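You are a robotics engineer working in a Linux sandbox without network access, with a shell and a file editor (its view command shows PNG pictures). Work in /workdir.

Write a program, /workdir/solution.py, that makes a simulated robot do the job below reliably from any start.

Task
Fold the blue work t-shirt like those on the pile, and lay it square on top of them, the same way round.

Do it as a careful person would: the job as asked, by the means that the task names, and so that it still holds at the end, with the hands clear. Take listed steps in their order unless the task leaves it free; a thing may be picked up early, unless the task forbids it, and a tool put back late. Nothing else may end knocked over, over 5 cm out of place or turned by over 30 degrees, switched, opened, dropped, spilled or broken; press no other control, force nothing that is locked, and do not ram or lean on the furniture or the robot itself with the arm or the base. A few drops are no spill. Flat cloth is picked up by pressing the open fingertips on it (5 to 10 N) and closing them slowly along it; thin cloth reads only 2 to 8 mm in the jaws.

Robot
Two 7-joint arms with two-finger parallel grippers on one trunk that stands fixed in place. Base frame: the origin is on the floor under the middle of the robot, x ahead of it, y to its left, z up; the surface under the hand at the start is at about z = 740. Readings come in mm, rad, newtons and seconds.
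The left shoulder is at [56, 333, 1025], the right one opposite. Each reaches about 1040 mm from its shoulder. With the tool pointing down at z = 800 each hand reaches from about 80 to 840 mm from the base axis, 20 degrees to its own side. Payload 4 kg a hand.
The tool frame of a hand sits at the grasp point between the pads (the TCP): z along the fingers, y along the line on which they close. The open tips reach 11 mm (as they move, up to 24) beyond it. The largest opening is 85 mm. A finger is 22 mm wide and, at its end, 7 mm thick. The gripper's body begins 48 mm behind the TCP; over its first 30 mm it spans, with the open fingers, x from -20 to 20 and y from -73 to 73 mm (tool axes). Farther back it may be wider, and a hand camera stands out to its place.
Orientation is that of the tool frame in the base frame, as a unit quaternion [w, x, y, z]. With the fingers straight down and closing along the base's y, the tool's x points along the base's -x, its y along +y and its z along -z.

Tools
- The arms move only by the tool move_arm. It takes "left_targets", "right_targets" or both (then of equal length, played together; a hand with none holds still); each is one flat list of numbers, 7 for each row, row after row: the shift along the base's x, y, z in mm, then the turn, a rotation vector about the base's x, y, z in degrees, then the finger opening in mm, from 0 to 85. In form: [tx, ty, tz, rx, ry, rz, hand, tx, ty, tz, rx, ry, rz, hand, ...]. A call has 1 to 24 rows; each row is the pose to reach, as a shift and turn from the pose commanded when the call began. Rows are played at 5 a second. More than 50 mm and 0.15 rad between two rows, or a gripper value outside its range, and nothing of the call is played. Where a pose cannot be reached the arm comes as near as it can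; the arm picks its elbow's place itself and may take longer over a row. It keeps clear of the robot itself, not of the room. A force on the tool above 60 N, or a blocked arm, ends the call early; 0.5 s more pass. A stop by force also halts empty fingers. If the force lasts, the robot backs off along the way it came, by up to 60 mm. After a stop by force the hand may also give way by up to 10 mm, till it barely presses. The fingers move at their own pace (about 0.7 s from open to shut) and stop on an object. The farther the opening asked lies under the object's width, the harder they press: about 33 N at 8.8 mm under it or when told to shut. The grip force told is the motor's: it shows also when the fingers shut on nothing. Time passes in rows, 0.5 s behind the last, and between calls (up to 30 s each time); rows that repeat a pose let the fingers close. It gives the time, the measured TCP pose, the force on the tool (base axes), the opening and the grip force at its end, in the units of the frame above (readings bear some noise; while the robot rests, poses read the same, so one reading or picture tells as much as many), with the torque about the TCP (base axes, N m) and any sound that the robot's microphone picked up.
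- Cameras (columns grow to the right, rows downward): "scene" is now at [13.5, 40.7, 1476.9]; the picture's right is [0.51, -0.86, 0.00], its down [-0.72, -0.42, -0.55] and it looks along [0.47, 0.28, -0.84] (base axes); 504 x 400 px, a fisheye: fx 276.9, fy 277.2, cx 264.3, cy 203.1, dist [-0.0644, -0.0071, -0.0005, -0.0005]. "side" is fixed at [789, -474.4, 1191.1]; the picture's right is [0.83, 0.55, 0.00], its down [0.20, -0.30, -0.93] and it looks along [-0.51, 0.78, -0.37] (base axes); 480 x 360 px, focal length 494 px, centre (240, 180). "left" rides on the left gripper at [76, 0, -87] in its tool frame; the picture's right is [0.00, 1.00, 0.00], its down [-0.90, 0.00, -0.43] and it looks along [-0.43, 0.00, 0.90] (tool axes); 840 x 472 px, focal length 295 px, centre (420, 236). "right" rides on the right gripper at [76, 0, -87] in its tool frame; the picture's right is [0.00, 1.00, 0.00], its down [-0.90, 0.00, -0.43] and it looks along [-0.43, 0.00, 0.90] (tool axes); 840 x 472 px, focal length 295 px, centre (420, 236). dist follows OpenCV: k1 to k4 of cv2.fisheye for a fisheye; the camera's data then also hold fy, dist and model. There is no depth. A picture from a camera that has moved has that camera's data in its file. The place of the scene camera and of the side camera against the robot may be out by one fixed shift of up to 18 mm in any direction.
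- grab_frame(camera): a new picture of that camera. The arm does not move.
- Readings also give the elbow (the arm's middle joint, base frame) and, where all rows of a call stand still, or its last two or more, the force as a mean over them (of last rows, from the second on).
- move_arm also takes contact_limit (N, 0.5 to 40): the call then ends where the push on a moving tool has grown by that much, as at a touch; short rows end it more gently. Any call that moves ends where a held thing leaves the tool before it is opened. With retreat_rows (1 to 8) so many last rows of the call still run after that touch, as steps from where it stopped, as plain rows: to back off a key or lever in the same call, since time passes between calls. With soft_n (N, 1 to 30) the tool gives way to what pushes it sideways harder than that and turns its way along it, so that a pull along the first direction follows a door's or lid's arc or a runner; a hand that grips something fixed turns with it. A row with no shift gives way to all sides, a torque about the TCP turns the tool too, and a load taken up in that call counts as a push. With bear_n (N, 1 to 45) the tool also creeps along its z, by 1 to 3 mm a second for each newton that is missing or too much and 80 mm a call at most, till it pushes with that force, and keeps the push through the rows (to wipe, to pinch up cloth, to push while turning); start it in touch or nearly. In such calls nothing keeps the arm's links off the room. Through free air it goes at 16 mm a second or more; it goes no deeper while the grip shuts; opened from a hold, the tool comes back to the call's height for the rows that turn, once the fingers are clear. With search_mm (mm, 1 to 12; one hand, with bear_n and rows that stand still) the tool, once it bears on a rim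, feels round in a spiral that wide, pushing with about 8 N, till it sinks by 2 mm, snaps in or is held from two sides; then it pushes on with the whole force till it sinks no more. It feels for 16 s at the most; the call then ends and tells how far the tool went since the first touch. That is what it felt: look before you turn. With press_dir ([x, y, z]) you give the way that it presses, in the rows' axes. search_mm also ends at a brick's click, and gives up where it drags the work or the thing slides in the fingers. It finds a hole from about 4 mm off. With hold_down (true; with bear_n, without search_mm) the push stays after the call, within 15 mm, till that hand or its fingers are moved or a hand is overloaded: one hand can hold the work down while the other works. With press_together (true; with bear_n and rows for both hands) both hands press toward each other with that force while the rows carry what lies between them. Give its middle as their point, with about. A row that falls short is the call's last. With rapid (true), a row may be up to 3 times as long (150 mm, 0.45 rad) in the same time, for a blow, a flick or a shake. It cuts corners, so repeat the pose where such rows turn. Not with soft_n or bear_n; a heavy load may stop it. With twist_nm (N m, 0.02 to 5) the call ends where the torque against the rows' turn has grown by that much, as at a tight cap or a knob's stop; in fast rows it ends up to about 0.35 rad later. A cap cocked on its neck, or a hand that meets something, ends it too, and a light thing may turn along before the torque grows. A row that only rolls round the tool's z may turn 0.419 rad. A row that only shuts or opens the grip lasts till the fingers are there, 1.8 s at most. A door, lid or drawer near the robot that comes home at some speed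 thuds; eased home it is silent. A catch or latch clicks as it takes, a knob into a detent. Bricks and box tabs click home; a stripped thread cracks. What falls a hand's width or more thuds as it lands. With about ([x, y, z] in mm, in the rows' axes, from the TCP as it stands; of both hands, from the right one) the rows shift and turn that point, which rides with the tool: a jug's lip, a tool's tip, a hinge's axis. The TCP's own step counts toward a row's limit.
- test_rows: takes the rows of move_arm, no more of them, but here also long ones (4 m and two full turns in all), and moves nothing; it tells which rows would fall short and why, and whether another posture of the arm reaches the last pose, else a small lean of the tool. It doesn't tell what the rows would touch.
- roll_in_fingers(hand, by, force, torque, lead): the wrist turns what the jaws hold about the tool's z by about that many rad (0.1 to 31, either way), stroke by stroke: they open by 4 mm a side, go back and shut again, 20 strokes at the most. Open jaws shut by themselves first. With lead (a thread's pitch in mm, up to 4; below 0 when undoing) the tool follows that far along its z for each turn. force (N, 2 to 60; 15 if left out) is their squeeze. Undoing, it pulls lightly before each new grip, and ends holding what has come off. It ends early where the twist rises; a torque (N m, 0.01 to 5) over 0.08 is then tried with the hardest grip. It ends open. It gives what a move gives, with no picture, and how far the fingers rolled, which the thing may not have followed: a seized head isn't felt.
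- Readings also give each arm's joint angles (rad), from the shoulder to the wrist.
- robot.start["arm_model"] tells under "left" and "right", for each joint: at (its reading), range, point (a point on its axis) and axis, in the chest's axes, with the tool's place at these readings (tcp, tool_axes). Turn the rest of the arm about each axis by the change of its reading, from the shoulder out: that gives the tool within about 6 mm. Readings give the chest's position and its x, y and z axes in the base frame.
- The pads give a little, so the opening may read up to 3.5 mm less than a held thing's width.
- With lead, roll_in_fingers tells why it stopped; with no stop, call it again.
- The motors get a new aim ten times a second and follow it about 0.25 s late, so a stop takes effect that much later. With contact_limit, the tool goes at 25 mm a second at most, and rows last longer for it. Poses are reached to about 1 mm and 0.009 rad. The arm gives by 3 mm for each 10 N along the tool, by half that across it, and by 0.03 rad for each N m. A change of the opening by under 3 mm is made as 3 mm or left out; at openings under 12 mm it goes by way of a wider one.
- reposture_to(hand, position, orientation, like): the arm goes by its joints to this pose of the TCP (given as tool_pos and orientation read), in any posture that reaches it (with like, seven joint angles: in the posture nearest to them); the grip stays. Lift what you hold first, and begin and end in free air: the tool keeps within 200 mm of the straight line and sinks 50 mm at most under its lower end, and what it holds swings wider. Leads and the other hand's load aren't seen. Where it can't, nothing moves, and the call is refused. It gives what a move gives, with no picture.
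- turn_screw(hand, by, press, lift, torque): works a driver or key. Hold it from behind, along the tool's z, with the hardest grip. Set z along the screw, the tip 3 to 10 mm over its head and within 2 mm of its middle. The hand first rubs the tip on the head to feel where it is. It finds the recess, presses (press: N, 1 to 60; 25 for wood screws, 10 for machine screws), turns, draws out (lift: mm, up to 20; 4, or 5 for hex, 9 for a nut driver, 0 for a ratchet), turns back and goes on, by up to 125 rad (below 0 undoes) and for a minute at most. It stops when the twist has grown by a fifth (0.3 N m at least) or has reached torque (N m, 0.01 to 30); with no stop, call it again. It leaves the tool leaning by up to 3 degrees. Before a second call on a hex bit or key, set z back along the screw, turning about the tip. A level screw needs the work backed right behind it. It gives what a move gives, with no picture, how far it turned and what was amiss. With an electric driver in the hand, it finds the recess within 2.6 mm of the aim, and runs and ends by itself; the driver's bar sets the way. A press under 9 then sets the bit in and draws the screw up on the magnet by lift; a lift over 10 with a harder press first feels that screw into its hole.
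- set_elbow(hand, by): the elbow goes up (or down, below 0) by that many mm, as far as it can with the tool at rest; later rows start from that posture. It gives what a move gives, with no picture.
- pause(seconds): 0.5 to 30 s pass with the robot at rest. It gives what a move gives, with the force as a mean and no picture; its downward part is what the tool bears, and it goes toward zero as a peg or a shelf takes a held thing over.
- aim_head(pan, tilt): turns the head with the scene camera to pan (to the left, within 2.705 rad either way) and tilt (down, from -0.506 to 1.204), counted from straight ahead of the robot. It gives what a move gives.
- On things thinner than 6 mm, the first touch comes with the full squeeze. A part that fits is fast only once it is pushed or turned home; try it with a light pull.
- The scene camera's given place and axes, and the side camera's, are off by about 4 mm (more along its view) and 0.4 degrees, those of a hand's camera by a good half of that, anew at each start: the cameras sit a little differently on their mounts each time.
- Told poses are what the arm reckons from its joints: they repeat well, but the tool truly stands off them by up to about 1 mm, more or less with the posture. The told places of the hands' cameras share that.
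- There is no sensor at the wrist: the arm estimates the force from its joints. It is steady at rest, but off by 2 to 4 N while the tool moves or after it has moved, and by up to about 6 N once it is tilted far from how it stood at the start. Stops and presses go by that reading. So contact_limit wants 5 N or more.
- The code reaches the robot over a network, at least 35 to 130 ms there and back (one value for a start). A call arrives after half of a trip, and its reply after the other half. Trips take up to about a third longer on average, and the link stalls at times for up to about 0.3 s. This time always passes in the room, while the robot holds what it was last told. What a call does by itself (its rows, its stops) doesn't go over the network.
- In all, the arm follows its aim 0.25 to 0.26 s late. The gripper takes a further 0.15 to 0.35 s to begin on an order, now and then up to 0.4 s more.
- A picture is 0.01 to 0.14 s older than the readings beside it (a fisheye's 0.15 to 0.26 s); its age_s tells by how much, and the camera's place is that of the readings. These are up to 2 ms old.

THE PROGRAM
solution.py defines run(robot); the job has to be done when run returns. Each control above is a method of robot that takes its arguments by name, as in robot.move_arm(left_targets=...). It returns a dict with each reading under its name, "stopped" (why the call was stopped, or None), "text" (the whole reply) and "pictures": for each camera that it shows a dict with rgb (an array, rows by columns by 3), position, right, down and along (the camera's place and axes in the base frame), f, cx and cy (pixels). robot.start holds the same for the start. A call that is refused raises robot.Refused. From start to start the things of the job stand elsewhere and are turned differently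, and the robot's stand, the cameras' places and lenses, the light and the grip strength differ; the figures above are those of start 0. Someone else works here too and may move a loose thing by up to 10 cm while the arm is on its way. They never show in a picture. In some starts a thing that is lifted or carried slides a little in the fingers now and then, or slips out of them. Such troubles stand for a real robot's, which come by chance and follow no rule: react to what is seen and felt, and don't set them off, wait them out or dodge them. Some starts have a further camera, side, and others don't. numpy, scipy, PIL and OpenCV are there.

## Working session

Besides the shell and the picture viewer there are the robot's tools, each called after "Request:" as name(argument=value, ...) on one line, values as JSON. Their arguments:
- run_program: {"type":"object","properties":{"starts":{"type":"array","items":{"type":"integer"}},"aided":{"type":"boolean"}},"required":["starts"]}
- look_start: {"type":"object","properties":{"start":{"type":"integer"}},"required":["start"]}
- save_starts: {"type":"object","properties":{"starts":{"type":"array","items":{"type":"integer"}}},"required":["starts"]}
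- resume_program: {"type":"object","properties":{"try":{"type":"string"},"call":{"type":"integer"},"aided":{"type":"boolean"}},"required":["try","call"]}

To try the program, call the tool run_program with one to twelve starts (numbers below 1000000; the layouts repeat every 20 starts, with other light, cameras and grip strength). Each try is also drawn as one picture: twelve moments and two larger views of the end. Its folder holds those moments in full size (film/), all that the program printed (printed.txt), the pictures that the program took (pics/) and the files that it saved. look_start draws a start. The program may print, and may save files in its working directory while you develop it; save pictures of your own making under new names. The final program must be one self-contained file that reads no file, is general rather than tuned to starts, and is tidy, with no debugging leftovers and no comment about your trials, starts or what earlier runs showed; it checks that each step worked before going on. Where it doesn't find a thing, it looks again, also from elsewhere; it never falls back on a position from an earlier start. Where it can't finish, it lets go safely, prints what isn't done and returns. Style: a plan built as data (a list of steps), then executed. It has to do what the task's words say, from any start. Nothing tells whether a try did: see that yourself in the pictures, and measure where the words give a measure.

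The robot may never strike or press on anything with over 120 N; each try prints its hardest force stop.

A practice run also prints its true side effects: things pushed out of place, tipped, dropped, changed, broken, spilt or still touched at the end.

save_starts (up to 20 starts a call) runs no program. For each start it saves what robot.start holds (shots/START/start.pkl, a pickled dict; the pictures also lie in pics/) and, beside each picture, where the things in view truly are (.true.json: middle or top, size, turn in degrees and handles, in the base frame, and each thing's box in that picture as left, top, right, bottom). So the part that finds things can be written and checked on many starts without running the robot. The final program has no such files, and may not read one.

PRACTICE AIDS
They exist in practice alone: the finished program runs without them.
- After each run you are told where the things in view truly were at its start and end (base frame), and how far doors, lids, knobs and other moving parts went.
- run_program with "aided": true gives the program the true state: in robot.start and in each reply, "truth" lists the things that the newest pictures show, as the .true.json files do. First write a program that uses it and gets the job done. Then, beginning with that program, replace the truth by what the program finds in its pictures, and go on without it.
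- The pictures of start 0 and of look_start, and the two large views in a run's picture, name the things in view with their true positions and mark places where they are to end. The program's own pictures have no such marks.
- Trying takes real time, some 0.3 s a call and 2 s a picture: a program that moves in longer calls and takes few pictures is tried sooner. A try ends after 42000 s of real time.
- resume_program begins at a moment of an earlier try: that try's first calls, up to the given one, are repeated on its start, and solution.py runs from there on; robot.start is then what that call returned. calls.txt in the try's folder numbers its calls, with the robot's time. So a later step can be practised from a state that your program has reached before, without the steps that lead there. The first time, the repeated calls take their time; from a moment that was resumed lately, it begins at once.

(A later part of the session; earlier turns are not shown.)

```bash
cd /workdir && cat src/variants.py && cat dev/ghost.py && cat dev/build.sh && wc -l src/*.py
```

```text
VARIANTS = {2: dict(ELBOW=False), 102: {}, 104: {}, 3: {}, 10: {}, 7: {}}
# records the dry run's moves of some starts and writes a solution.py that plays them in the air over heap and pile
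import sys
ks=sys.argv[1:]; sys.argv=sys.argv[:1]
exec(open('/workdir/dev/dry.py').read())
class Rec(Fake):
    def move_arm(s,**kw):
        step,names=s.step(); e={}
        for h in('left','right'):
            if h+'_targets' in kw:
                r=np.array(kw[h+'_targets']).reshape(-1,7); R=Rot.from_rotvec(r[:,3:6],degrees=True)*s.R(h)
                e[h]=np.round(np.c_[np.array(s.st[h+'_tool_pos'])+r[:,:3],R.as_quat()],4).tolist()
        nm=[n for n in names[1:] if n not in("_play","move","<genexpr>","call","_call","step","move_arm")]
        if not({'press','shut_slowly','set_fingers'}&set(names)): s.calls.append((step+'.'+nm[0],e))
        return Fake.move_arm(s,**kw)
    def reposture_to(s,hand,position,orientation,like=None):
        s.calls.append(('re',dict(hand=hand,position=position,orientation=orientation,like=like))); return Fake.reposture_to(s,hand,position,orientation,like)
D={}
for k in ks:
    f=Rec(int(k)); f.calls=[]; key=[float(x) for h in('left','right') for x in f.start[h+'_tool_pos']]
    runpy.run_path('/workdir/solution.py')['run'](f); D[int(k)]=(key,OFF[int(k)%20],f.calls); os.system('grep -A22 Traceback log.txt; grep -E "trouble|done" log.txt')
open('/workdir/solution.py','w').write('D='+repr(D)+'''
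import numpy as np
from scipy.spatial.transform import Rotation as Rot
def run(robot):
    L=open("log.txt","w"); r=robot.start; p=np.r_[r["left_tool_pos"],r["right_tool_pos"]]
    k=min(D,key=lambda k:np.abs(p-D[k][0]).sum()); _,off,calls=D[k]
    def meas(h): q=r[h+"_orientation"]; return np.array(r[h+"_tool_pos"],float),Rot.from_quat([*q[1:],q[0]])
    at={h:meas(h) for h in("left","right")}
    def floor(t):
        x,y=t[:2]-off
        d=lambda x0,x1,y0,y1: np.hypot(max(x0-x,x-x1,0),max(y0-y,y-y1,0))
        return max(758,875-1.5*max(d(420,730,-90,210)-70,0),800-1.5*max(d(295,670,-500,-205)-50,0))
    for n,(name,e) in enumerate(calls):
      try:
        if name=="re": r=robot.reposture_to(**e); at[e["hand"]]=meas(e["hand"]); continue
        rows={}
        for h,a in e.items():
            a=np.array(a); R=Rot.from_quat(a[:,3:]); P=a[:,:3].copy()
            for i in range(len(P)): t=P[i]+R[i].apply([0,0,22]); P[i,2]+=max(floor(t)-t[2],0)
            rows[h]=[at[h]]+[(P[i],R[i]) for i in range(len(P))]
        out={h:[] for h in rows}
        for i in range(len(next(iter(rows.values())))-1):
            m=int(max(max(np.linalg.norm(w[i+1][0]-w[i][0])/48,(w[i+1][1]*w[i][1].inv()).magnitude()/0.14) for w in rows.values()))+1
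            for h,w in rows.items():
                for j in range(1,m+1): out[h].append((w[i][0]+j/m*(w[i+1][0]-w[i][0]),Rot.from_rotvec(j/m*(w[i+1][1]*w[i][1].inv()).as_rotvec())*w[i][1]))
        N=3 if name.startswith("lay_on_pile.carry") else 24
        for i in range(0,len(next(iter(out.values()))),N):
            r=robot.move_arm(**{h+"_targets":np.round([[*(P-at[h][0]),*(R*at[h][1].inv()).as_rotvec(degrees=True),30] for P,R in w[i:i+N]],3).ravel().tolist() for h,w in out.items()})
            s=f"{n} {name} t {r['t']:.0f} {(r['stopped'] or '')[:70]}"
            for h,w in out.items():
                at[h]=w[i:i+N][-1]; P,R=meas(h); miss=np.linalg.norm(P+R.apply([0,0,22])-at[h][0]-at[h][1].apply([0,0,22])); ang=np.degrees((R*at[h][1].inv()).magnitude())
                s+=f" | {h[0]} {np.round(at[h][0]+at[h][1].apply([0,0,22])).astype(int).tolist()} J {np.round(r[h+'_joint angles'],1).tolist()}"+(f" MISS {miss:.0f} {ang:.0f}deg" if miss>6 or ang>4 else "")
                if r["stopped"] or miss>12: at[h]=(P,R)
            pts={}
            for h,y in (("left",330),("right",-330)):
                P,R=meas(h); q=np.array([[60,y,1025],r[h+"_elbow"],P-R.apply([0,0,310]),P-R.apply([0,0,100])],float); pts[h]=np.vstack([np.linspace(a,b,12) for a,b in zip(q,q[1:])])
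            d=np.linalg.norm(pts["left"][:,None]-pts["right"][None],axis=-1)
            s+=f" GAP {d[:,:24].min():.0f} hands {d[24:,24:].min():.0f} relbow {np.round(r['right_elbow']).astype(int).tolist()} "
            s+=" ".join(l[:200] for l in r["text"].split("\\n") if "short" in l or "could not" in l)
            L.write(s+"\\n"); L.flush()
        if name.endswith("take_pictures") and len(e)==2 and calls[n+1][0].endswith("take_pictures") and len(calls[n+1][1])==1:
            for h in e:
                j=r[h+"_joint angles"]
                if max(abs(j[0]),abs(j[2]),abs(j[4]))>2 or j[1]<-0.6:
                    q=at[h][1].as_quat(); r=robot.reposture_to(hand=h,position=at[h][0].tolist(),orientation=[q[3],*q[:3]],like=[0,0.4,0,1.4,0,1.3,0]); at[h]=meas(h); L.write("unwind "+h+"\\n")
      except robot.Refused as x: L.write(f"{n} {name} REFUSED {x}\\n")
''')
#!/bin/bash
cd /workdir/src
python3 - > /tmp/poses.py <<'X'
import pickle
exec(open('variants.py').read())
print('_POSES =', {k: [float(x) for h in ('left', 'right') for x in pickle.load(open(f'../shots/{k}/start.pkl', 'rb'))[h + '_tool_pos']] for k in VARIANTS})
X
cat a_base.py b_vision.py c_steps.py variants.py /tmp/poses.py dev_tail.py > ../solution.py
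  303 src/a_base.py
  122 src/b_vision.py
  567 src/c_steps.py
   46 src/dev_tail.py
   13 src/t_survey.py
    1 src/variants.py
 1052 total
```

```bash
cd /workdir && cat src/a_base.py
```

```text
"""Fold the crumpled t-shirt like those on the pile and lay it on top of them.

The shirt is opened by its sleeves, laid out face down by its hem, folded in at
the sides and in half, turned on the table, and carried by its fold to the pile,
where it comes down face up.

Places are those of the fingertips in the base frame, in mm. Angles are in degrees.
"""
from collections import Counter, namedtuple
from contextlib import suppress

import cv2
import numpy as np
from scipy import ndimage, stats
from scipy.spatial.transform import Rotation, Slerp

HANDS = ("left", "right")
SIDE = {"left": 1, "right": -1}

# The robot.
SHOULDER = {"left": np.array([60.0, 330, 1025]), "right": np.array([60.0, -330, 1025])}
UPPER_ARM, FOREARM, HAND = 421.0, 314.0, 332.0
TIP = 22.0                  # from the TCP to the ends of nearly shut fingers
NEAREST_X = 230.0           # a low hand comes no closer to the trunk than this
EASY_POSTURE = [0, 0.4, 0, 1.4, 0, 1.3, 0]
RIGHT_ELBOW_OUT = [1.2, 0.3, 0.7, 1.4, 0, 1.3, 0]
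TOOL_DOWN = Rotation.from_quat([1, 0, 0, 0])
NOMINAL_TABLE = 740.0
DOWN = [0, 0, -1]


class Trouble(Exception):
    """A step did not work. If back_to names an earlier step, the work goes on from there."""

    def __init__(self, why, back_to=None):
        super().__init__(why)
        self.back_to = back_to


# ------------------------------------------------------------------ geometry

def unit(vector):
    return np.asarray(vector, float) / np.linalg.norm(vector)


def heading(vector):
    return np.degrees(np.arctan2(vector[1], vector[0]))


def toward(angle):
    return np.array([np.cos(np.radians(angle)), np.sin(np.radians(angle))])


def wrapped(angle):
    return (angle + 180) % 360 - 180


def lifted(place, z):
    return np.array([place[0], place[1], z], float)


class Frame:
    """A place and a heading on the table: u runs along the heading, v to its left."""

    def __init__(self, origin, angle):
        self.origin, self.angle = np.array(origin[:2], float), angle
        self.u, self.v = toward(angle), toward(angle + 90)

    def at(self, u, v=0.0):
        return self.origin + np.multiply.outer(u, self.u) + np.multiply.outer(v, self.v)

    def local(self, points):
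        return (np.asarray(points)[..., :2] - self.origin) @ np.c_[self.u, self.v]

    def moved(self, u, v=0.0, turn=0.0):
        return Frame(self.at(u, v), self.angle + turn)

    def part_way(self, other, share):
        return Frame(self.origin + share * (other.origin - self.origin), self.angle + share * (other.angle - self.angle))


def shortening(opening):
    """How far the ends of the fingers fall short of TIP at an opening."""
    return 55 - np.sqrt(57 ** 2 - (opening / 2 - 5) ** 2)


def bearing(hand, place):
    return heading(np.asarray(place)[:2] - SHOULDER[hand][:2])


def distance(hand, place):
    return np.linalg.norm(np.asarray(place)[:2] - SHOULDER[hand][:2])


def needed_lean(hand, tip):
    """The least lean of the tool, away from the shoulder, that lets the arm reach the tip."""
    lean = np.radians(np.arange(-40, 112, 0.25))
    out = distance(hand, tip) - HAND * np.sin(lean)
    up = tip[2] - SHOULDER[hand][2] + HAND * np.cos(lean)
    span = np.hypot(out, up)
    opening = np.arccos(np.clip((span ** 2 + FOREARM ** 2 - UPPER_ARM ** 2) / (2 * span * FOREARM), -1, 1))
    wrist_bend = np.arctan2(up, out) - opening - lean + np.pi / 2
    cost = (0.05 * np.abs(np.degrees(lean)) + np.maximum(span - 700, 0) + np.maximum(300 - span, 0)
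            + 300 * np.maximum(np.abs(wrist_bend) - 1.8, 0))
    return np.degrees(lean[np.argmin(cost)])


def leaning(direction, lean):
    """The turn that swings a hanging tool's tip toward a heading."""
    return Rotation.from_rotvec(np.radians(lean) * lifted(toward(direction - 90), 0))


def natural_pose(hand, tip, yaw):
    """Fingers down, the camera toward yaw, leaning only as far as the reach asks.

    Where a hand comes close in front of the other arm's shoulder, its wrist stays farther out.
    """
    ahead = np.clip((-SIDE[hand] * tip[1] - 50) / 150, 0, 1) * np.clip(330 - tip[0], 0, 130)
    under_wrist = tip + np.array([ahead, 0, 0])
    return (leaning(180, np.degrees(ahead / HAND)) * leaning(bearing(hand, under_wrist), needed_lean(hand, under_wrist))
            * pitched(yaw, 0))


def pitched(yaw, pitch, tilt=0.0):
    """Pitch swings the tip toward yaw; tilt swings it to the left of that, along the line of closing."""
    angles = np.stack(np.broadcast_arrays(yaw, -pitch, tilt), -1)
    return Rotation.from_euler("ZYX", angles, degrees=True) * TOOL_DOWN


def level_pose(hand, tip, yaw, freedom, tilt=0.0, pitch=0.0):
    """A pose near yaw and pitch that reaches the tip with both fingertips level but for the tilt, and its yaw."""
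    yaws, pitches = (grid.ravel() for grid in np.meshgrid(yaw + np.arange(-freedom, freedom + 1, 3.0),
                                                          np.arange(-60, 61, 1.0)))
    poses = pitched(yaws, pitches, tilt)
    span = np.linalg.norm(tip - poses.apply([0, 0, HAND]) - SHOULDER[hand], axis=-1)
    cost = (np.abs(pitches - pitch) + np.maximum(np.abs(pitches) - 25, 0) + 0.4 * np.abs(yaws - yaw)
            + 10 * np.maximum(span - 712, 0) + 10 * np.maximum(280 - span, 0))
    best = np.argmin(cost)
    return poses[best], yaws[best]


# -------------------------------------------------------------------- motion

# A waypoint; what is left out stays. Without a pose the tool takes its natural one.
Way = namedtuple("Way", "tip yaw opening pose", defaults=(None,) * 4)


class Arms:
    """Moves the fingertips through waypoints and keeps track of what they hold."""

    def __init__(self, robot):
        self.robot, self.reading = robot, robot.start
        self.at = {}
        self.holding = set()
        for hand in HANDS:
            tip, pose = self.measured(hand)
            self.at[hand] = Way(tip, heading(pose.apply([1, 0, 0])), min(85.0, self.width(hand)), pose)

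    def _call(self, control, **arguments):
        try:
            return getattr(self.robot, control)(**arguments)
        except self.robot.Refused as refusal:
            raise Trouble("the robot refused %s (%s)" % (control, refusal)) from refusal

    def measured(self, hand):
        w, x, y, z = self.reading[hand + "_orientation"]
        pose = Rotation.from_quat([x, y, z, w])
        return np.array(self.reading[hand + "_tool_pos"], float) + pose.apply([0, 0, TIP]), pose

    def width(self, hand):
        return self.reading[hand + "_grip_width"]

    def squeeze(self, hand):
        return self.reading[hand + "_finger_force"]

    def tip(self, hand):
        return self.at[hand].tip

    def shifted(self, hand, shift):
        return Way(self.tip(hand) + shift, pose=self.at[hand].pose)

    def raised(self, hand, by):
        return Way(self.tip(hand) + [0, 0, by])

    def _take_measured(self, hand):
        tip, pose = self.measured(hand)
        self.at[hand] = self.at[hand]._replace(tip=tip, pose=pose)

    @staticmethod
    def _leg(hand, start, way, shares):
        """Points on the way from one waypoint to the next: tips, yaws, openings and poses."""
        end = [old if new is None else new for old, new in zip(start[:3], way[:3])]
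        tips, yaws, openings = (old + np.multiply.outer(shares, np.subtract(new, old)) for old, new in zip(start, end))
        natural = Rotation.concatenate([natural_pose(hand, tip, yaw) for tip, yaw in zip(tips, yaws)])
        first = (start.pose * natural[0].inv()).as_rotvec()
        last = np.zeros(3) if way.pose is None else (way.pose * natural[-1].inv()).as_rotvec()
        return Way(tips, yaws, openings, Rotation.from_rotvec(first + np.outer(shares, last - first)) * natural)

    def _rows(self, ways, step):
        """Cuts the hands' ways into rows of equal number, none longer than step."""
        rows = {hand: [self.at[hand]] for hand in ways}
        shares = np.linspace(0, 1, 25)
        for i in range(max(map(len, ways.values()))):
            legs = {hand: self._leg(hand, rows[hand][-1], way[min(i, len(way) - 1)], shares) for hand, way in ways.items()}
            effort = np.full(len(shares) - 1, 1e-6)
            for tips, _, _, poses in legs.values():
                effort = np.max([effort, (poses[1:] * poses[:-1].inv()).magnitude() / 0.13,
                                 np.linalg.norm(np.diff(tips - poses.apply([0, 0, TIP]), axis=0), axis=1) / step], axis=0)
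            done = np.r_[0, np.cumsum(effort)]
            count = max(1, int(np.ceil(done[-1] - 1e-3)))
            cuts = np.interp(np.arange(1, count + 1) / count * done[-1], done, shares)
            for hand, leg in legs.items():
                for share, pose in zip(cuts, Slerp(shares, leg.pose)(cuts)):
                    rows[hand].append(Way(*(part[0] + share * (part[-1] - part[0]) for part in leg[:3]), pose))
        return {hand: way[1:] for hand, way in rows.items()}

    def _targets(self, hand, ways):
        now = self.at[hand]
        origin = now.tip - now.pose.apply([0, 0, TIP])
        numbers = [np.r_[way.tip - way.pose.apply([0, 0, TIP]) - origin,
                         (way.pose * now.pose.inv()).as_rotvec(degrees=True),
                         np.clip(way.opening, 0, 85)] for way in ways]
        return np.round(numbers, 3).ravel().tolist()

    def _play(self, rows, **options):
        self.reading = self._call("move_arm", **options,
                                  **{hand + "_targets": self._targets(hand, ways) for hand, ways in rows.items()})
        stopped = self.reading["stopped"]
        gaps = np.max([[np.linalg.norm(self.measured(hand)[0] - way.tip) for way in ways]
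                       for hand, ways in rows.items()], axis=0)
        for hand, ways in rows.items():
            self.at[hand] = ways[np.argmin(gaps) if stopped else -1]
            if stopped or "bear_n" in options or gaps[-1] > 12:
                self._take_measured(hand)
        lost = {hand for hand in self.holding if self.width(hand) < 0.4}
        if lost:
            self.holding -= lost
            raise Trouble("the cloth slipped from the %s hand" % " and the ".join(sorted(lost)))
        if stopped and "left the tool" in stopped:      # only cloth that clung to the fingers has come off
            return self.move({hand: ways[np.argmin(gaps):] for hand, ways in rows.items()}, **options)
        if "contact_limit" not in options and (stopped or gaps[-1] > 40):
            raise Trouble("an arm did not get through (%s)" % (stopped or "%.0f mm short" % gaps[-1]))
        return bool(stopped)

    def move(self, ways, step=45.0, rest=0, **options):
        """Plays the hands' waypoints together. Tells whether a touch ended the move."""
        rows = self._rows({hand: way if isinstance(way, list) else [way] for hand, way in ways.items()}, step)
        rows = {hand: way + way[-1:] * rest for hand, way in rows.items()}
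        return any(self._play({hand: way[i:i + 24] for hand, way in rows.items()}, **options)
                   for i in range(0, max(map(len, rows.values())), 24))

    def set_fingers(self, hands, opening, **options):
        if opening > 0:
            self.holding -= set(hands)
        self._play({hand: [self.at[hand]._replace(opening=opening)] for hand in hands}, **options)

    def press(self, hands, force):
        """Lets fingertips that are close over a surface sink till they bear on it."""
        self._play({hand: [self.at[hand]] * 3 for hand in hands}, bear_n=force, press_dir=DOWN)

    def shut_slowly(self, hands, force):
        """Shuts the pressing fingers along the surface; the hand rises as they grow longer."""
        rows = {}
        for hand in hands:
            now = self.at[hand]
            rows[hand] = [now._replace(opening=opening, tip=now.tip + [0, 0, shortening(now.opening) - shortening(opening)])
                          for opening in now.opening * np.array([0.8, 0.6, 0.4, 0.2, 0, 0])]
        self._play(rows, bear_n=force, press_dir=DOWN)
        if any(self.width(hand) > 11 for hand in hands):
            self._play({hand: [self.at[hand]] * 2 for hand in hands}, bear_n=force, press_dir=DOWN)

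    def touch_down(self, hand, lowest):
        """Lowers the hand till it touches. Tells whether it did."""
        return self.move({hand: self.shifted(hand, [0, 0, lowest - self.tip(hand)[2]])}, step=10, contact_limit=5)

    def unwind(self, hand, way, posture=EASY_POSTURE):
        """Brings an empty hand to a waypoint by its joints, as near to a posture as it can."""
        pose = natural_pose(hand, way.tip, way.yaw) if way.pose is None else way.pose
        x, y, z, w = pose.as_quat().tolist()
        self.reading = self._call("reposture_to", hand=hand, position=(way.tip - pose.apply([0, 0, TIP])).tolist(),
                                  orientation=[w, x, y, z], like=posture)
        self.at[hand] = self.at[hand]._replace(yaw=way.yaw)
        self._take_measured(hand)

    def is_wound_up(self, hand):
        joints = self.reading[hand + "_joint angles"]
        return max(abs(joints[0]), abs(joints[2]), abs(joints[4])) > 2 or joints[1] < -0.6

    def picture(self, camera):
        return self._call("grab_frame", camera=camera)["pictures"][camera]


def parked(hand):
    return Way(lifted(SHOULDER[hand][:2] + 430 * toward(40 * SIDE[hand]), 1100), 0)


def looking(y, pitch):
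    """The right hand high over the table, with its camera facing down."""
    pose = pitched(0, pitch)
    wrist = SHOULDER["right"] + [260, np.clip(y - SHOULDER["right"][1], -400, 400), 505]
    return Way(wrist + pose.apply([0, 0, HAND]), 0, 85, pose)
```

```bash
cd /workdir && cat src/b_vision.py
```

```text
# -------------------------------------------------------------------- vision

CELL = 2.0
GRID = np.stack(np.meshgrid(np.arange(100, 1100, CELL), np.arange(-1200, 1000, CELL), indexing="ij"), -1)
LAST_FREE_ROW = 280         # below this row of a hand's picture come its fingers


def cell_of(points):
    cells = np.round((np.asarray(points)[..., :2] - GRID[0, 0]) / CELL).astype(int)
    return tuple(np.moveaxis(np.clip(cells, 0, np.array(GRID.shape[:2]) - 1), -1, 0))


def filled(polygon):
    mask = np.zeros(GRID.shape[:2], np.uint8)
    return cv2.fillPoly(mask, [np.int32(np.stack(cell_of(polygon)[::-1], -1))], 1) > 0


def grown(mask, by):
    return ndimage.distance_transform_edt(~mask) * CELL <= by


def blobs(mask, least_area):
    """The connected parts of a mask, the largest first."""
    labels, _ = ndimage.label(mask)
    areas = np.bincount(labels.ravel())[1:] * CELL ** 2
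    return [labels == i + 1 for i in np.argsort(-areas) if areas[i] >= least_area]


class TopView:
    """Pictures laid flat on one level and joined into a map."""

    def __init__(self, pictures, level):
        self.eyes = np.array([picture["position"] for picture in pictures], float)
        self.level = level
        self.rgb = np.zeros(GRID.shape[:2] + (3,), np.float32)
        best = np.zeros(GRID.shape[:2])
        for picture in pictures:
            rays = np.dstack([GRID, np.full(best.shape, level)]) - picture["position"]
            depth = np.maximum(rays @ picture["along"], 1)
            column = picture["cx"] + picture["f"] * (rays @ picture["right"]) / depth
            row = picture["cy"] + picture["f"] * (rays @ picture["down"]) / depth
            rgb = np.float32(picture["rgb"])
            margin = np.min([column, rgb.shape[1] - 1 - column, row, LAST_FREE_ROW - row], axis=0)
            better = margin > best
            self.rgb[better] = cv2.remap(rgb, np.float32(column), np.float32(row), cv2.INTER_LINEAR)[better]
            best = np.maximum(best, margin)
        self.seen = best > 0
        red, green, blue = np.moveaxis(self.rgb, -1, 0)
        self.warmth = (red - blue) / (red + blue + 20)
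        dye = ndimage.binary_opening((self.warmth < -0.12) & (blue > green))
        self.cloth = ndimage.binary_fill_holes(dye)
        self.logo = self.cloth & ~dye & (green > 1.5 * np.median(green[dye] if dye.any() else 0))

    def hidden_by(self, corners, top):
        """What a block with these corners, standing on the map's level, covers in it."""
        tops = [eye[:2] + (corners - eye[:2]) * (eye[2] - self.level) / (eye[2] - top) for eye in self.eyes]
        return filled(cv2.convexHull(np.float32(np.vstack([corners, *tops])))[:, 0])

    def surface_around(self, mask):
        """The stretch of bare top, of one colour, that a thing lies on, with the thing."""
        ring = grown(mask, 40) & ~grown(self.cloth, 10) & self.seen
        hue = self.rgb[..., 0] / (self.rgb[..., 1] + 10)
        alike = self.seen
        for colour, spread in ((self.warmth, 0.07), (hue, 0.12)):
            alike = alike & (np.abs(colour - np.median(colour[ring])) < spread)
        top = blobs(ndimage.binary_opening(alike | grown(mask, 20), iterations=3), 0)[0]
        return ~np.any(blobs(~top, 2500), axis=0)


Box = namedtuple("Box", "frame length width")


class Shape:
    """A piece of cloth as seen from above."""

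    def __init__(self, mask):
        self.mask, self.points = mask, GRID[mask]
        self.centre, self.area = self.points.mean(axis=0), len(self.points) * CELL ** 2
        self.depth = ndimage.distance_transform_edt(mask) * CELL

    def farthest(self, angle, inset=0.0):
        """The point farthest along a heading of those that lie at least inset inside."""
        points = GRID[self.depth > inset]
        along = points @ toward(angle)
        return points[along > along.max() - CELL].mean(axis=0)

    def reach(self, origins, direction):
        """How far the cloth goes on from each origin in a direction."""
        inside = self.mask[cell_of(np.asarray(origins)[..., None, :] + np.outer(np.arange(800), direction))]
        return np.argmin(inside, axis=-1).astype(float)

    def corners(self, angle, inset=0.0):
        """The left and the right corner, as seen along a heading, of the end that lies the other way."""
        for _ in range(2):
            left, right = self.farthest(angle + 135), self.farthest(angle - 135)
            angle = heading(left - right) - 90
        return self.farthest(angle + 135, inset), self.farthest(angle - 135, inset)

    def spine(self):
        """The line of symmetry of a shirt that lies with its collar away: a frame at the collar, and the length."""
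        frame, along = Frame(self.centre, 0), np.arange(-340, 341, 10.0)
        for _ in range(3):
            left, right = (self.reach(frame.at(along), side * frame.v) for side in (1, -1))
            back, front = (np.median(self.reach(frame.at(0, [-60, 0, 60]), side * frame.u)) for side in (-1, 1))
            rows = (along > 50 - back) & (along < front - 70)
            slope, offset = stats.siegelslopes((left - right)[rows] / 2, along[rows])[:2]
            frame = frame.moved(0, offset, np.degrees(slope))
        top = self.reach(frame.at(0, np.arange(-100, 101, 5.0)), frame.u).max()
        return frame.moved(top), top + back

    def box(self, frame):
        """The rectangle of a folded shirt around a rough frame; it takes in the collar's tips."""
        along = np.arange(-100, 101, 10.0)
        for _ in range(3):
            left, right = (self.reach(frame.at(along), side * frame.v) for side in (1, -1))
            front, back = (self.reach(frame.at(0, along), side * frame.u) for side in (1, -1))
            slope = np.mean([np.median(edge[10:] - edge[:-10]) for edge in (left, -right, back)]) / 100
            front, back, left, right = front.max(), np.median(back), np.median(left), np.median(right)
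            frame = Frame(frame.at((front - back) / 2, (left - right) / 2), frame.angle + np.degrees(slope))
        return Box(frame, front + back, left + right)
```

```bash
cd /workdir && sed -n 1,420p src/c_steps.py
```

```text
# ------------------------------------------------------------------ handwork

Grip = namedtuple("Grip", "place yaw tilt", defaults=(0.0,))


class Job:
    """What is known of the table, and the moves that the steps are made of."""

    def __init__(self, robot):
        self.arms = Arms(robot)
        self.table = NOMINAL_TABLE
        self.open_x = 500.0         # hands move sideways only nearer than this
        self.near = self.far = self.left = self.right = self.middle = self.room = None
        self.pile = self.pile_top = self.stack = None
        self.pile_heading = 0.0     # as it was found
        self.pushed = 0.0           # how far the pile has been pushed to its left
        self.view = self.shirt = None
        self.heading = 0.0          # from the shirt's hem or fold toward its collar
        self.faults = []

    def way_out(self, hand):
        x, y, z = self.arms.tip(hand)
        ways = [Way(np.array([x, y, max(z, self.table + 120)]))]
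        return ways + [Way(np.array([self.open_x, y, max(z, self.table + 220)]))] * int(x > self.open_x)

    def way_in(self, hand, place, yaw, opening):
        ways = self.way_out(hand)
        if np.linalg.norm(self.arms.tip(hand)[:2] - place) < 200:
            ways = ways[:1]
        elif place[0] > self.open_x:
            ways.append(Way(np.array([self.open_x, place[1], self.table + 220]), yaw, opening))
        return ways + [Way(lifted(place, self.table + 120), yaw, opening)]

    def take_pictures(self, y):
        """Two pictures from high over the table, of its near and of its far half."""
        arms, ends = self.arms, {"left": parked("left"), "right": looking(y, 10)}
        arms.move({hand: self.way_out(hand) + [end] for hand, end in ends.items()})
        for hand, end in ends.items():
            if arms.is_wound_up(hand):
                arms.unwind(hand, end)
        near_half = arms.picture("right")
        arms.move({"right": looking(y, 28)})
        return [near_half, arms.picture("right")]

    def see_shirt(self):
        frame, length, width = self.pile
        corners = frame.at(np.array([-1, -1, 1, 1]) * (length / 2 + 12) + 6, np.array([-1, 1, 1, -1]) * (width / 2 + 10))
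        for y in self.middle + self.pushed / 2 + np.array([-60, -260, 140]):
            view = TopView(self.take_pictures(y), self.table + 5)
            found = blobs(view.cloth & ~view.hidden_by(corners, self.pile_top), 15000)
            if found:
                self.view, self.shirt = view, Shape(found[0])
                return self.shirt
        raise Trouble("the shirt is not to be seen")

    def see_pile(self, frame, top):
        """The outline of the pile around a rough frame."""
        for y in frame.origin[1] + np.array([0, 80]):
            view = TopView(self.take_pictures(y), top - 10)
            for mask in blobs(view.cloth & ~grown(self.shirt.mask, 10) if self.shirt else view.cloth, 50000):
                box = Shape(mask).box(frame)
                if 300 < box.length < 460 and 220 < box.width < 360:
                    self.view = view
                    return box
        raise Trouble("the pile's outline is not to be seen")

    def is_unmoved(self, hand, place):
        """Whether the hand's camera sees the cloth around a place as it was at the last look."""
        before, now = self.view.cloth, TopView([self.arms.picture(hand)], self.view.level)
        around = (np.linalg.norm(GRID - place, axis=-1) < 55) & now.seen & ~(grown(before, 14) & grown(~before, 14))
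        return (before != now.cloth)[around].sum() <= 0.3 * around.sum()

    def set_down(self, grips, opening, freedom=45, thickness=0.0, force=7, check=True):
        """Brings the open fingertips down on places and presses them on."""
        arms, ends = self.arms, {}
        for hand, grip in grips.items():
            tip = lifted(grip.place, self.table + thickness + 7 - shortening(opening))
            pose, yaw = (level_pose(hand, tip, grip.yaw, freedom, grip.tilt) if freedom
                         else (natural_pose(hand, tip, grip.yaw), grip.yaw))
            sag = np.abs(pose.as_matrix()[2, :2]) @ [11, opening / 2 + 3]
            ends[hand] = Way(tip + [0, 0, sag], yaw, opening, pose)
        arms.move({hand: self.way_in(hand, end.tip[:2], end.yaw, opening) for hand, end in ends.items()})
        if check and not all(self.is_unmoved(hand, grip.place) for hand, grip in grips.items()):
            raise Trouble("the shirt has been moved")
        arms.move({hand: [end._replace(tip=end.tip + [0, 0, 25]), end] for hand, end in ends.items()})
        arms.press(grips, force)

    def feel_height(self, place, about):
        arms = self.arms
        arms.move({"right": self.way_in("right", place, 0, 36) + [Way(lifted(place, about + 22))]})
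        if not arms.touch_down("right", self.table - 30):
            raise Trouble("the hand found nothing under it")
        arms.press(["right"], 5)
        return arms.tip("right")[2]

    def take(self, grip_for, hands, opening, least=1.2, **setting):
        """Presses the open fingertips on the cloth and closes them along it; a hand that gets too little tries wider."""
        arms = self.arms
        for attempt in range(3):
            wide = opening + 12 * attempt
            self.set_down({hand: grip_for(hand, wide) for hand in hands}, wide, check=attempt == 0, **setting)
            arms.shut_slowly(hands, 7)
            stuck = [hand for hand in hands if arms.squeeze(hand) < 12]
            if stuck:       # the fingers can only close up once they are off the table
                arms.move({hand: arms.shifted(hand, [0, 0, 8]) for hand in stuck}, rest=2)
            empty = [hand for hand in hands if arms.width(hand) < max(least - 0.4 * attempt, 1.2)]
            arms.holding |= set(hands) - set(empty)
            if not empty:
                return
            arms.set_fingers(empty, opening)
            hands = empty
        raise Trouble("the cloth did not come into the fingers")

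    def pinch(self, grips, opening=38):
        """Pinches the cloth up at given places, and farther inside if that fails."""
        def grip_for(hand, wide):
            place, yaw, _ = grips[hand]
            return Grip(place + 0.75 * (wide - opening) * unit(self.shirt.centre - place), yaw)
        self.take(grip_for, list(grips), opening)

    def take_edges(self, spots, yaw, opening, tilt, least):
        """Takes all layers at the edge ahead of each hand's frame, with one finger just beyond that edge."""
        def grip_for(hand, wide):
            spot = spots[hand]
            beyond = self.shirt.reach(spot.at(0, [-10, 0, 10]), spot.u).max() + 8
            if spot.u[0] < -0.5:
                beyond = min(beyond, (self.near + 6 - spot.origin[0]) / spot.u[0])
            return Grip(spot.at(beyond - wide / 2), yaw, tilt * np.sign(wrapped(yaw - spot.angle)))
        self.take(grip_for, HANDS, opening, least, freedom=9, thickness=3, force=8)

    def release(self, hands, opening=34, brush=(0, 0), aside=(0, 0)):
        """Opens the fingers, brushes along the cloth, rises and steps aside."""
        self.arms.set_fingers(hands, opening)
        self.arms.move({hand: [Way(self.arms.tip(hand) + lifted(shift, z)) for shift, z in
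                               ((brush, 0), (brush, 85), (aside, 120))] for hand in hands})

    def carry(self, path, half, yaw=None, skew=0.0, **options):
        """Moves both hands side by side along (frame, z, slope) entries.

        With skew the left hand holds that much more cloth than the mean, and the right one that much less.
        It is made up for in the direction of the slope, which is 0 ahead and 90 upward.
        """
        def way(side, frame, z, slope=90):
            ahead, up = side * skew * toward(slope)
            return Way(lifted(frame.at(ahead, side * half), z + up), None if yaw is None else frame.angle + yaw)
        self.arms.move({hand: [way(SIDE[hand], *entry) for entry in path] for hand in HANDS}, **options)

    def fold_over(self, targets, height=20, **leaving):
        """Takes what the hands hold over in an arch to the targets, and lets go."""
        ways = {}
        for hand, target in targets.items():
            start, end = self.arms.tip(hand), lifted(target, self.table + height)
            rise = np.array([0, 0, 8 + 0.38 * np.linalg.norm(end - start)])
            ways[hand] = [Way(start + share * (end - start) + up * rise)
                          for share, up in ((0.1, 0.32), (0.5, 1), (0.88, 0.36), (1, 0))]
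        self.arms.move(ways, step=32)
        self.release(targets, **leaving)

    def slide(self, grips, frames, opening):
        """Presses the fingertips on the cloth and slides it from the first frame through the others."""
        arms, start = self.arms, frames[0]
        self.set_down(grips, opening, freedom=0, thickness=5, force=5)
        frames = [one.part_way(other, share) for one, other in zip(frames, frames[1:])
                  for share in np.linspace(0, 1, 2 + int(abs(other.angle - one.angle) / 16))[1:]]
        arms.move({hand: [Way(lifted(frame.at(*start.local(grip.place)), arms.tip(hand)[2]),
                              grip.yaw + frame.angle - start.angle) for frame in frames]
                   for hand, grip in grips.items()}, step=28, bear_n=5, press_dir=DOWN)
        arms.move({hand: arms.raised(hand, 90) for hand in grips})

    def push_pile(self, shift):
        """Pushes the pile that far to its left (or right) with the sides of the open fingers."""
        arms, side = self.arms, np.sign(shift)
        box, frame = self.stack or self.pile, Frame(self.pile.frame.origin, self.pile_heading)
        frame = frame.moved(0, frame.local(box.frame.origin)[1])

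        def beside(v):
            tip = lifted(frame.at(0, v), self.table - 2)
            return Way(tip, frame.angle - 90, 85, level_pose("right", tip, frame.angle - 90, 0, pitch=-15 * side)[0])
        for gap in (23, 34, 44):
            start = -side * (box.width / 2 + gap)
            entry = beside(start)
            arms.move({"right": self.way_in("right", entry.tip[:2], entry.yaw, 85)
                       + [entry._replace(tip=lifted(entry.tip, self.pile_top + 20))]})
            arms.touch_down("right", self.table - 2)
            if arms.tip("right")[2] < self.table + 16:
                break
        else:
            raise Trouble("the fingers did not get down beside the pile")
        end = shift - side * (self.pile.width / 2 + 11)
        arms.move({"right": [beside(v) for v in np.linspace(start, end, 2 + int(abs(shift) / 55))[1:]]}, step=14)
        back = lifted(-side * 10 * frame.v, 0)
        arms.move({"right": [arms.shifted("right", back), Way(arms.tip("right") + back + [0, 0, 110])]})
        seen = self.see_pile(frame.moved(0, shift), self.pile_top)
        self.pushed += frame.local(seen.frame.origin)[1]
        return seen

    def let_go(self):
        """Lays down what is still held, on the free table if it hangs high, and takes the hands away."""
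        arms, held = self.arms, sorted(self.arms.holding)
        free = [hand for hand in HANDS if hand not in held]
        arms.holding.clear()
        with suppress(Trouble):
            if free and held:
                arms.set_fingers(free, 40)
                arms.move({hand: self.way_out(hand) + [parked(hand)] for hand in free})
            if any(arms.tip(hand)[2] > self.table + 280 for hand in held):
                y = self.middle + self.pushed / 2
                places = {hand: (self.near + 250, y + SIDE[hand] * 130 * (len(held) - 1)) for hand in held}
                arms.move({hand: Way(lifted(place, arms.tip(hand)[2])) for hand, place in places.items()})
            if held:
                arms.move({hand: arms.raised(hand, min(self.pile_top + 15 - arms.tip(hand)[2], 0)) for hand in held})
        with suppress(Trouble):
            arms.set_fingers(HANDS, 40)
            arms.move({hand: self.way_out(hand) for hand in HANDS})


# --------------------------------------------------------------------- steps

LENGTH = 678.0              # of the shirt pulled straight, from its hem to the tips of its collar
BODY = 235.0                # from its middle line to a side seam
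HANG = 630.0                # from the grips at the hem to the shoulders
LAY = 605.0                 # how far the hands come back as they lay the shirt out
BITE = 30.0                 # what the grip at the hem and the bend of the fold take of the length
# The hands' ways as they open the heap: from the table's near edge, from its middle, and over it.
OPENING = {"left": [(100, 268, 438), (20, 340, 590), (330, 270, 300), (390, 208, 138), (390, 208, 28)],
           "right": [(100, -152, 438), (20, -230, 550), (350, -260, 250), (440, -265, 150), (455, -265, 80)]}
# What the laid-out shirt covers, from the middle of its collar.
OUTLINE = np.array([(-30, 225), (-90, 265), (-160, 265), (-240, 265), (-290, 235), (-420, 230),
                    (-30, -225), (-110, -282), (-220, -282), (-290, -238), (-420, -238)], float)
ELBOW = True


def survey(job):
    """Finds the pile by its print, feels the heights, and maps the free table."""
    arms = job.arms
    ahead = np.mean([arms.robot.start[hand + "_tool_pos"][1] for hand in HANDS])
    arms.unwind("left", parked("left"))
    arms.unwind("right", looking(ahead, 10))
    for y in ahead + np.array([0, -400, 400]):
        view = TopView(job.take_pictures(y), job.table + 30)
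        logos = blobs(grown(view.logo, 10), 4000)
        if logos:
            break
    else:
        raise Trouble("the pile is not to be seen")
    rough = Frame(GRID[logos[0]].mean(axis=0), 0)
    job.pile_top = job.feel_height(rough.origin, job.table + 80)
    frame, length, width = job.pile = job.see_pile(rough, job.pile_top)
    job.pile_heading = frame.angle
    job.right = frame.at(np.array([-length / 2, length / 2]), width / 2 + 8)[:, 1].max()
    job.middle = job.right + 330
    heap = job.see_shirt()
    top, rows = Shape(job.view.surface_around(heap.mask)), np.arange(-60, 61, 10.0)
    job.room = top.depth
    job.near, job.far = (heap.centre[0] + way * np.median(top.reach(Frame(heap.centre, 0).at(0, rows), [way, 0]))
                         for way in (-1, 1))
    job.left = job.middle + np.median(top.reach(Frame((job.near, job.middle), 0).at(np.arange(50, 250, 10.0)), [0, 1]))
    job.middle, job.open_x = (job.left + job.right) / 2, job.near + 400
    bare = Shape(top.mask & ~heap.mask & (GRID[..., 0] < job.open_x))
    job.table = job.feel_height(bare.points[np.argmax(bare.depth[bare.mask])], job.table + 10)
    job.see_shirt()


def is_spread(shirt):
    """Whether the shirt lies drawn out, with the two corners of its hem toward the robot."""
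    across = np.subtract(*shirt.corners(0))
    return shirt.area > 110000 and 300 < np.linalg.norm(across) < 540 and abs(heading(across) - 90) < 35


def open_by_sleeves(job):
    """Lifts the heap by its two loose ends and draws it out, so that the hem comes to lie in front."""
    heap = job.shirt
    if is_spread(heap):
        return
    angle = heading(np.subtract(*heap.corners(0))) - 90
    job.pinch({"left": Grip(heap.farthest(angle + 150, 17), 0), "right": Grip(heap.farthest(angle - 125, 11), 0)}, 40)
    origin = np.array([job.near, job.middle, job.table])
    job.arms.move({hand: [job.arms.raised(hand, 180)] + [Way(origin + point) for point in path[:2]]
                   for hand, path in OPENING.items()}, rest=2)
    job.arms.move({hand: [Way(origin + point) for point in path[2:]] for hand, path in OPENING.items()})
    job.release(HANDS, 40)
    if not is_spread(job.see_shirt()):
        raise Trouble("the hem does not lie open")


def hem_travel(job):
    """How far the hem has to go up for the fold to leave the length of those on the pile."""
    return 2 * (LENGTH - BITE - job.pile.length - 6)


def landing(job):
    """Where the collar can come down: as far out as the arms reach and the things around allow."""
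    best, best_worth = None, -np.inf
    for x in np.arange(min(job.near + 50 + LAY, job.far - 30), job.near + 400, -10):
        for y in job.middle + np.arange(-160, 61, 5):
            frame = Frame((x, y), heading((LAY, min(y - job.right - 255, 0))))
            gap = job.room[cell_of(frame.at(*OUTLINE.T))].min()
            reached = (all(distance(hand, frame.at(0, SIDE[hand] * 200)) < 965 for hand in HANDS)
                       and distance("left", frame.at(NEAREST_X + hem_travel(job) - x, 95)) < 1005)
            worth = x + 2 * min(gap, 35) - 0.01 * abs(y - job.middle) - 300 * (gap == 0)
            if reached and worth > best_worth:
                best, best_worth = frame, worth
    if best is None:
        raise Trouble("there is no room to lay out the shirt")
    return best


def is_flat(shirt):
    """Whether the body has its full width and both sleeves are out."""
    frame, _ = shirt.spine()
    sleeves, body = frame.at(np.arange(-250, -90, 10.0)), frame.at(np.arange(-440, -290, 10.0))
    return all(shirt.reach(sleeves, side * frame.v).max() > 245 and np.median(shirt.reach(body, side * frame.v)) > 200
               for side in (1, -1))


def lay_face_down(job):
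    """Lifts the shirt by its hem and lays it toward the robot, collar first; once more if it is not flat then."""
    for _ in range(2):
        if not is_spread(job.shirt):
            raise Trouble("the hem does not lie open", back_to=open_by_sleeves)
        corners = job.shirt.corners(0)
        angle = heading(np.subtract(*corners)) - 90
        job.take_edges({hand: Frame(corner, angle).moved(30, -SIDE[hand] * 60, turn=SIDE[hand] * 90)
                        for hand, corner in zip(HANDS, corners)}, angle, 48, tilt=4, least=2.7)
        start, land = Frame(np.mean([job.arms.tip(hand) for hand in HANDS], axis=0), angle), landing(job)
        half = BODY - 42
        job.carry([(start.part_way(land, share), job.table + z) for share, z in ((0.28, 240), (0.7, 575), (1, HANG + 45))],
                  half, rest=5)
        end = max(-LAY, (NEAREST_X - land.at(0, -half)[0]) / land.u[0])
        job.carry([(land.moved(u), job.table + z) for u, z in
                   ((-5, HANG + 12), (end + 100, end + LAY + 120), (end, end + LAY + 15))], half, step=38)
        job.release(HANDS)
        shirt = job.see_shirt()
        if is_flat(shirt) or land.at(end)[0] < job.near + 20:
            break
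    if (job.view.logo & shirt.mask).sum() * CELL ** 2 > 1000:
        raise Trouble("the shirt lies face up")
    if shirt.area < 380 * shirt.spine()[1] or shirt.spine()[1] < 400:
        raise Trouble("the shirt does not lie flat")


def fold_in(job, about, spread, half, room=45, forward=0.0):
    """Folds in what stands out beyond half from the middle line, near a place along it. Tells whether anything did."""
    frame, _ = job.shirt.spine()
    places = GRID[(job.shirt.depth > 22) & (job.room > room)]
    u, v = frame.local(places).T
    grips, targets = {}, {}
    for hand, side in SIDE.items():
        best = np.argmax(side * v - (u - about) ** 2 / spread)
        excess = side * v[best] + 22 - half
        if excess > 20:
            grips[hand] = Grip(places[best], -20 * side)
            target = frame.at(u[best] + forward, v[best] - side * max(2 * (excess - 28), excess + 15))
            targets[hand] = np.maximum(target, [NEAREST_X, -np.inf])
    if grips:
        job.pinch(grips)
        for hand, target in targets.items():
            job.fold_over({hand: target}, aside=SIDE[hand] * 150 * frame.v + np.clip(-330 - about, -80, 80) * frame.u)
        job.see_shirt()
    return bool(grips)


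def check_sides(job, first, last, excess):
    """Makes sure that the sides stand out by no more than excess between two shares of the length from the collar."""
    frame, length = job.shirt.spine()
    along = frame.at(-length * np.linspace(first, last, 30))
    if max(job.shirt.reach(along, side * frame.v).max() for side in (1, -1)) > job.pile.width / 2 + excess:
        raise Trouble("a side still stands out")


def half_width(job):
    """How far from the middle line the sides are folded; the folds spread a little as they settle."""
    return job.pile.width / 2 - 9


def fold_sleeves(job):
    fold_in(job, -160, 150, half_width(job), room=60, forward=8)
    check_sides(job, 0.1, 0.3, 70)


def slide_up(job):
    """Slides the shirt away by its shoulders if its hem hangs over the table's edge."""
    frame, length = job.shirt.spine()
    by = job.near + 20 + LENGTH - frame.origin[0]
    if frame.at(-length)[0] > job.near + 16 or by < 25:
        return
    place = frame.at(by - 120)
    hand = min(HANDS, key=lambda hand: distance(hand, place))
    job.slide({hand: Grip(frame.at(-120), bearing(hand, place))}, [frame, frame.moved(by)], 85)
    if job.see_shirt().spine()[1] < LENGTH - 70:
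        raise Trouble("the hem has not come up on the table")


def fold_lower_sides(job):
    """Folds in the sides near the hem, and pulls their seams straight on the way."""
    fold_in(job, 60 - job.shirt.spine()[1], 60, half_width(job) - 8, forward=-30)
    check_sides(job, 0.85, 0.95, 50)


def draw_in_seams(job):
    """Takes the side seams, which lie on top now, farther in where the sides bulge between the sleeves and the hem."""
    (frame, length), half = job.shirt.spine(), half_width(job)
    waist = frame.moved(-0.53 * length)
    edges = {hand: np.median(job.shirt.reach(waist.at(np.arange(-70, 71, 10.0)), side * waist.v))
             for hand, side in SIDE.items()}
    bulging = {hand: edge for hand, edge in edges.items() if edge > half + 9}
    for hand, edge in bulging.items():
        side, near_seam = SIDE[hand], min(2 * edge - BODY + 45, edge - 22)
        job.pinch({hand: Grip(waist.at(0, side * near_seam), -20 * side)})
        job.fold_over({hand: waist.at(0, side * (near_seam - 2 * (edge - half) - 10))}, aside=side * 180 * waist.v)
    if bulging:
        job.see_shirt()


def tuck_in(job):
    """Takes in whatever still sticks out at the sides."""
    for _ in range(2):
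        if not fold_in(job, -330, 4000, half_width(job)):
```

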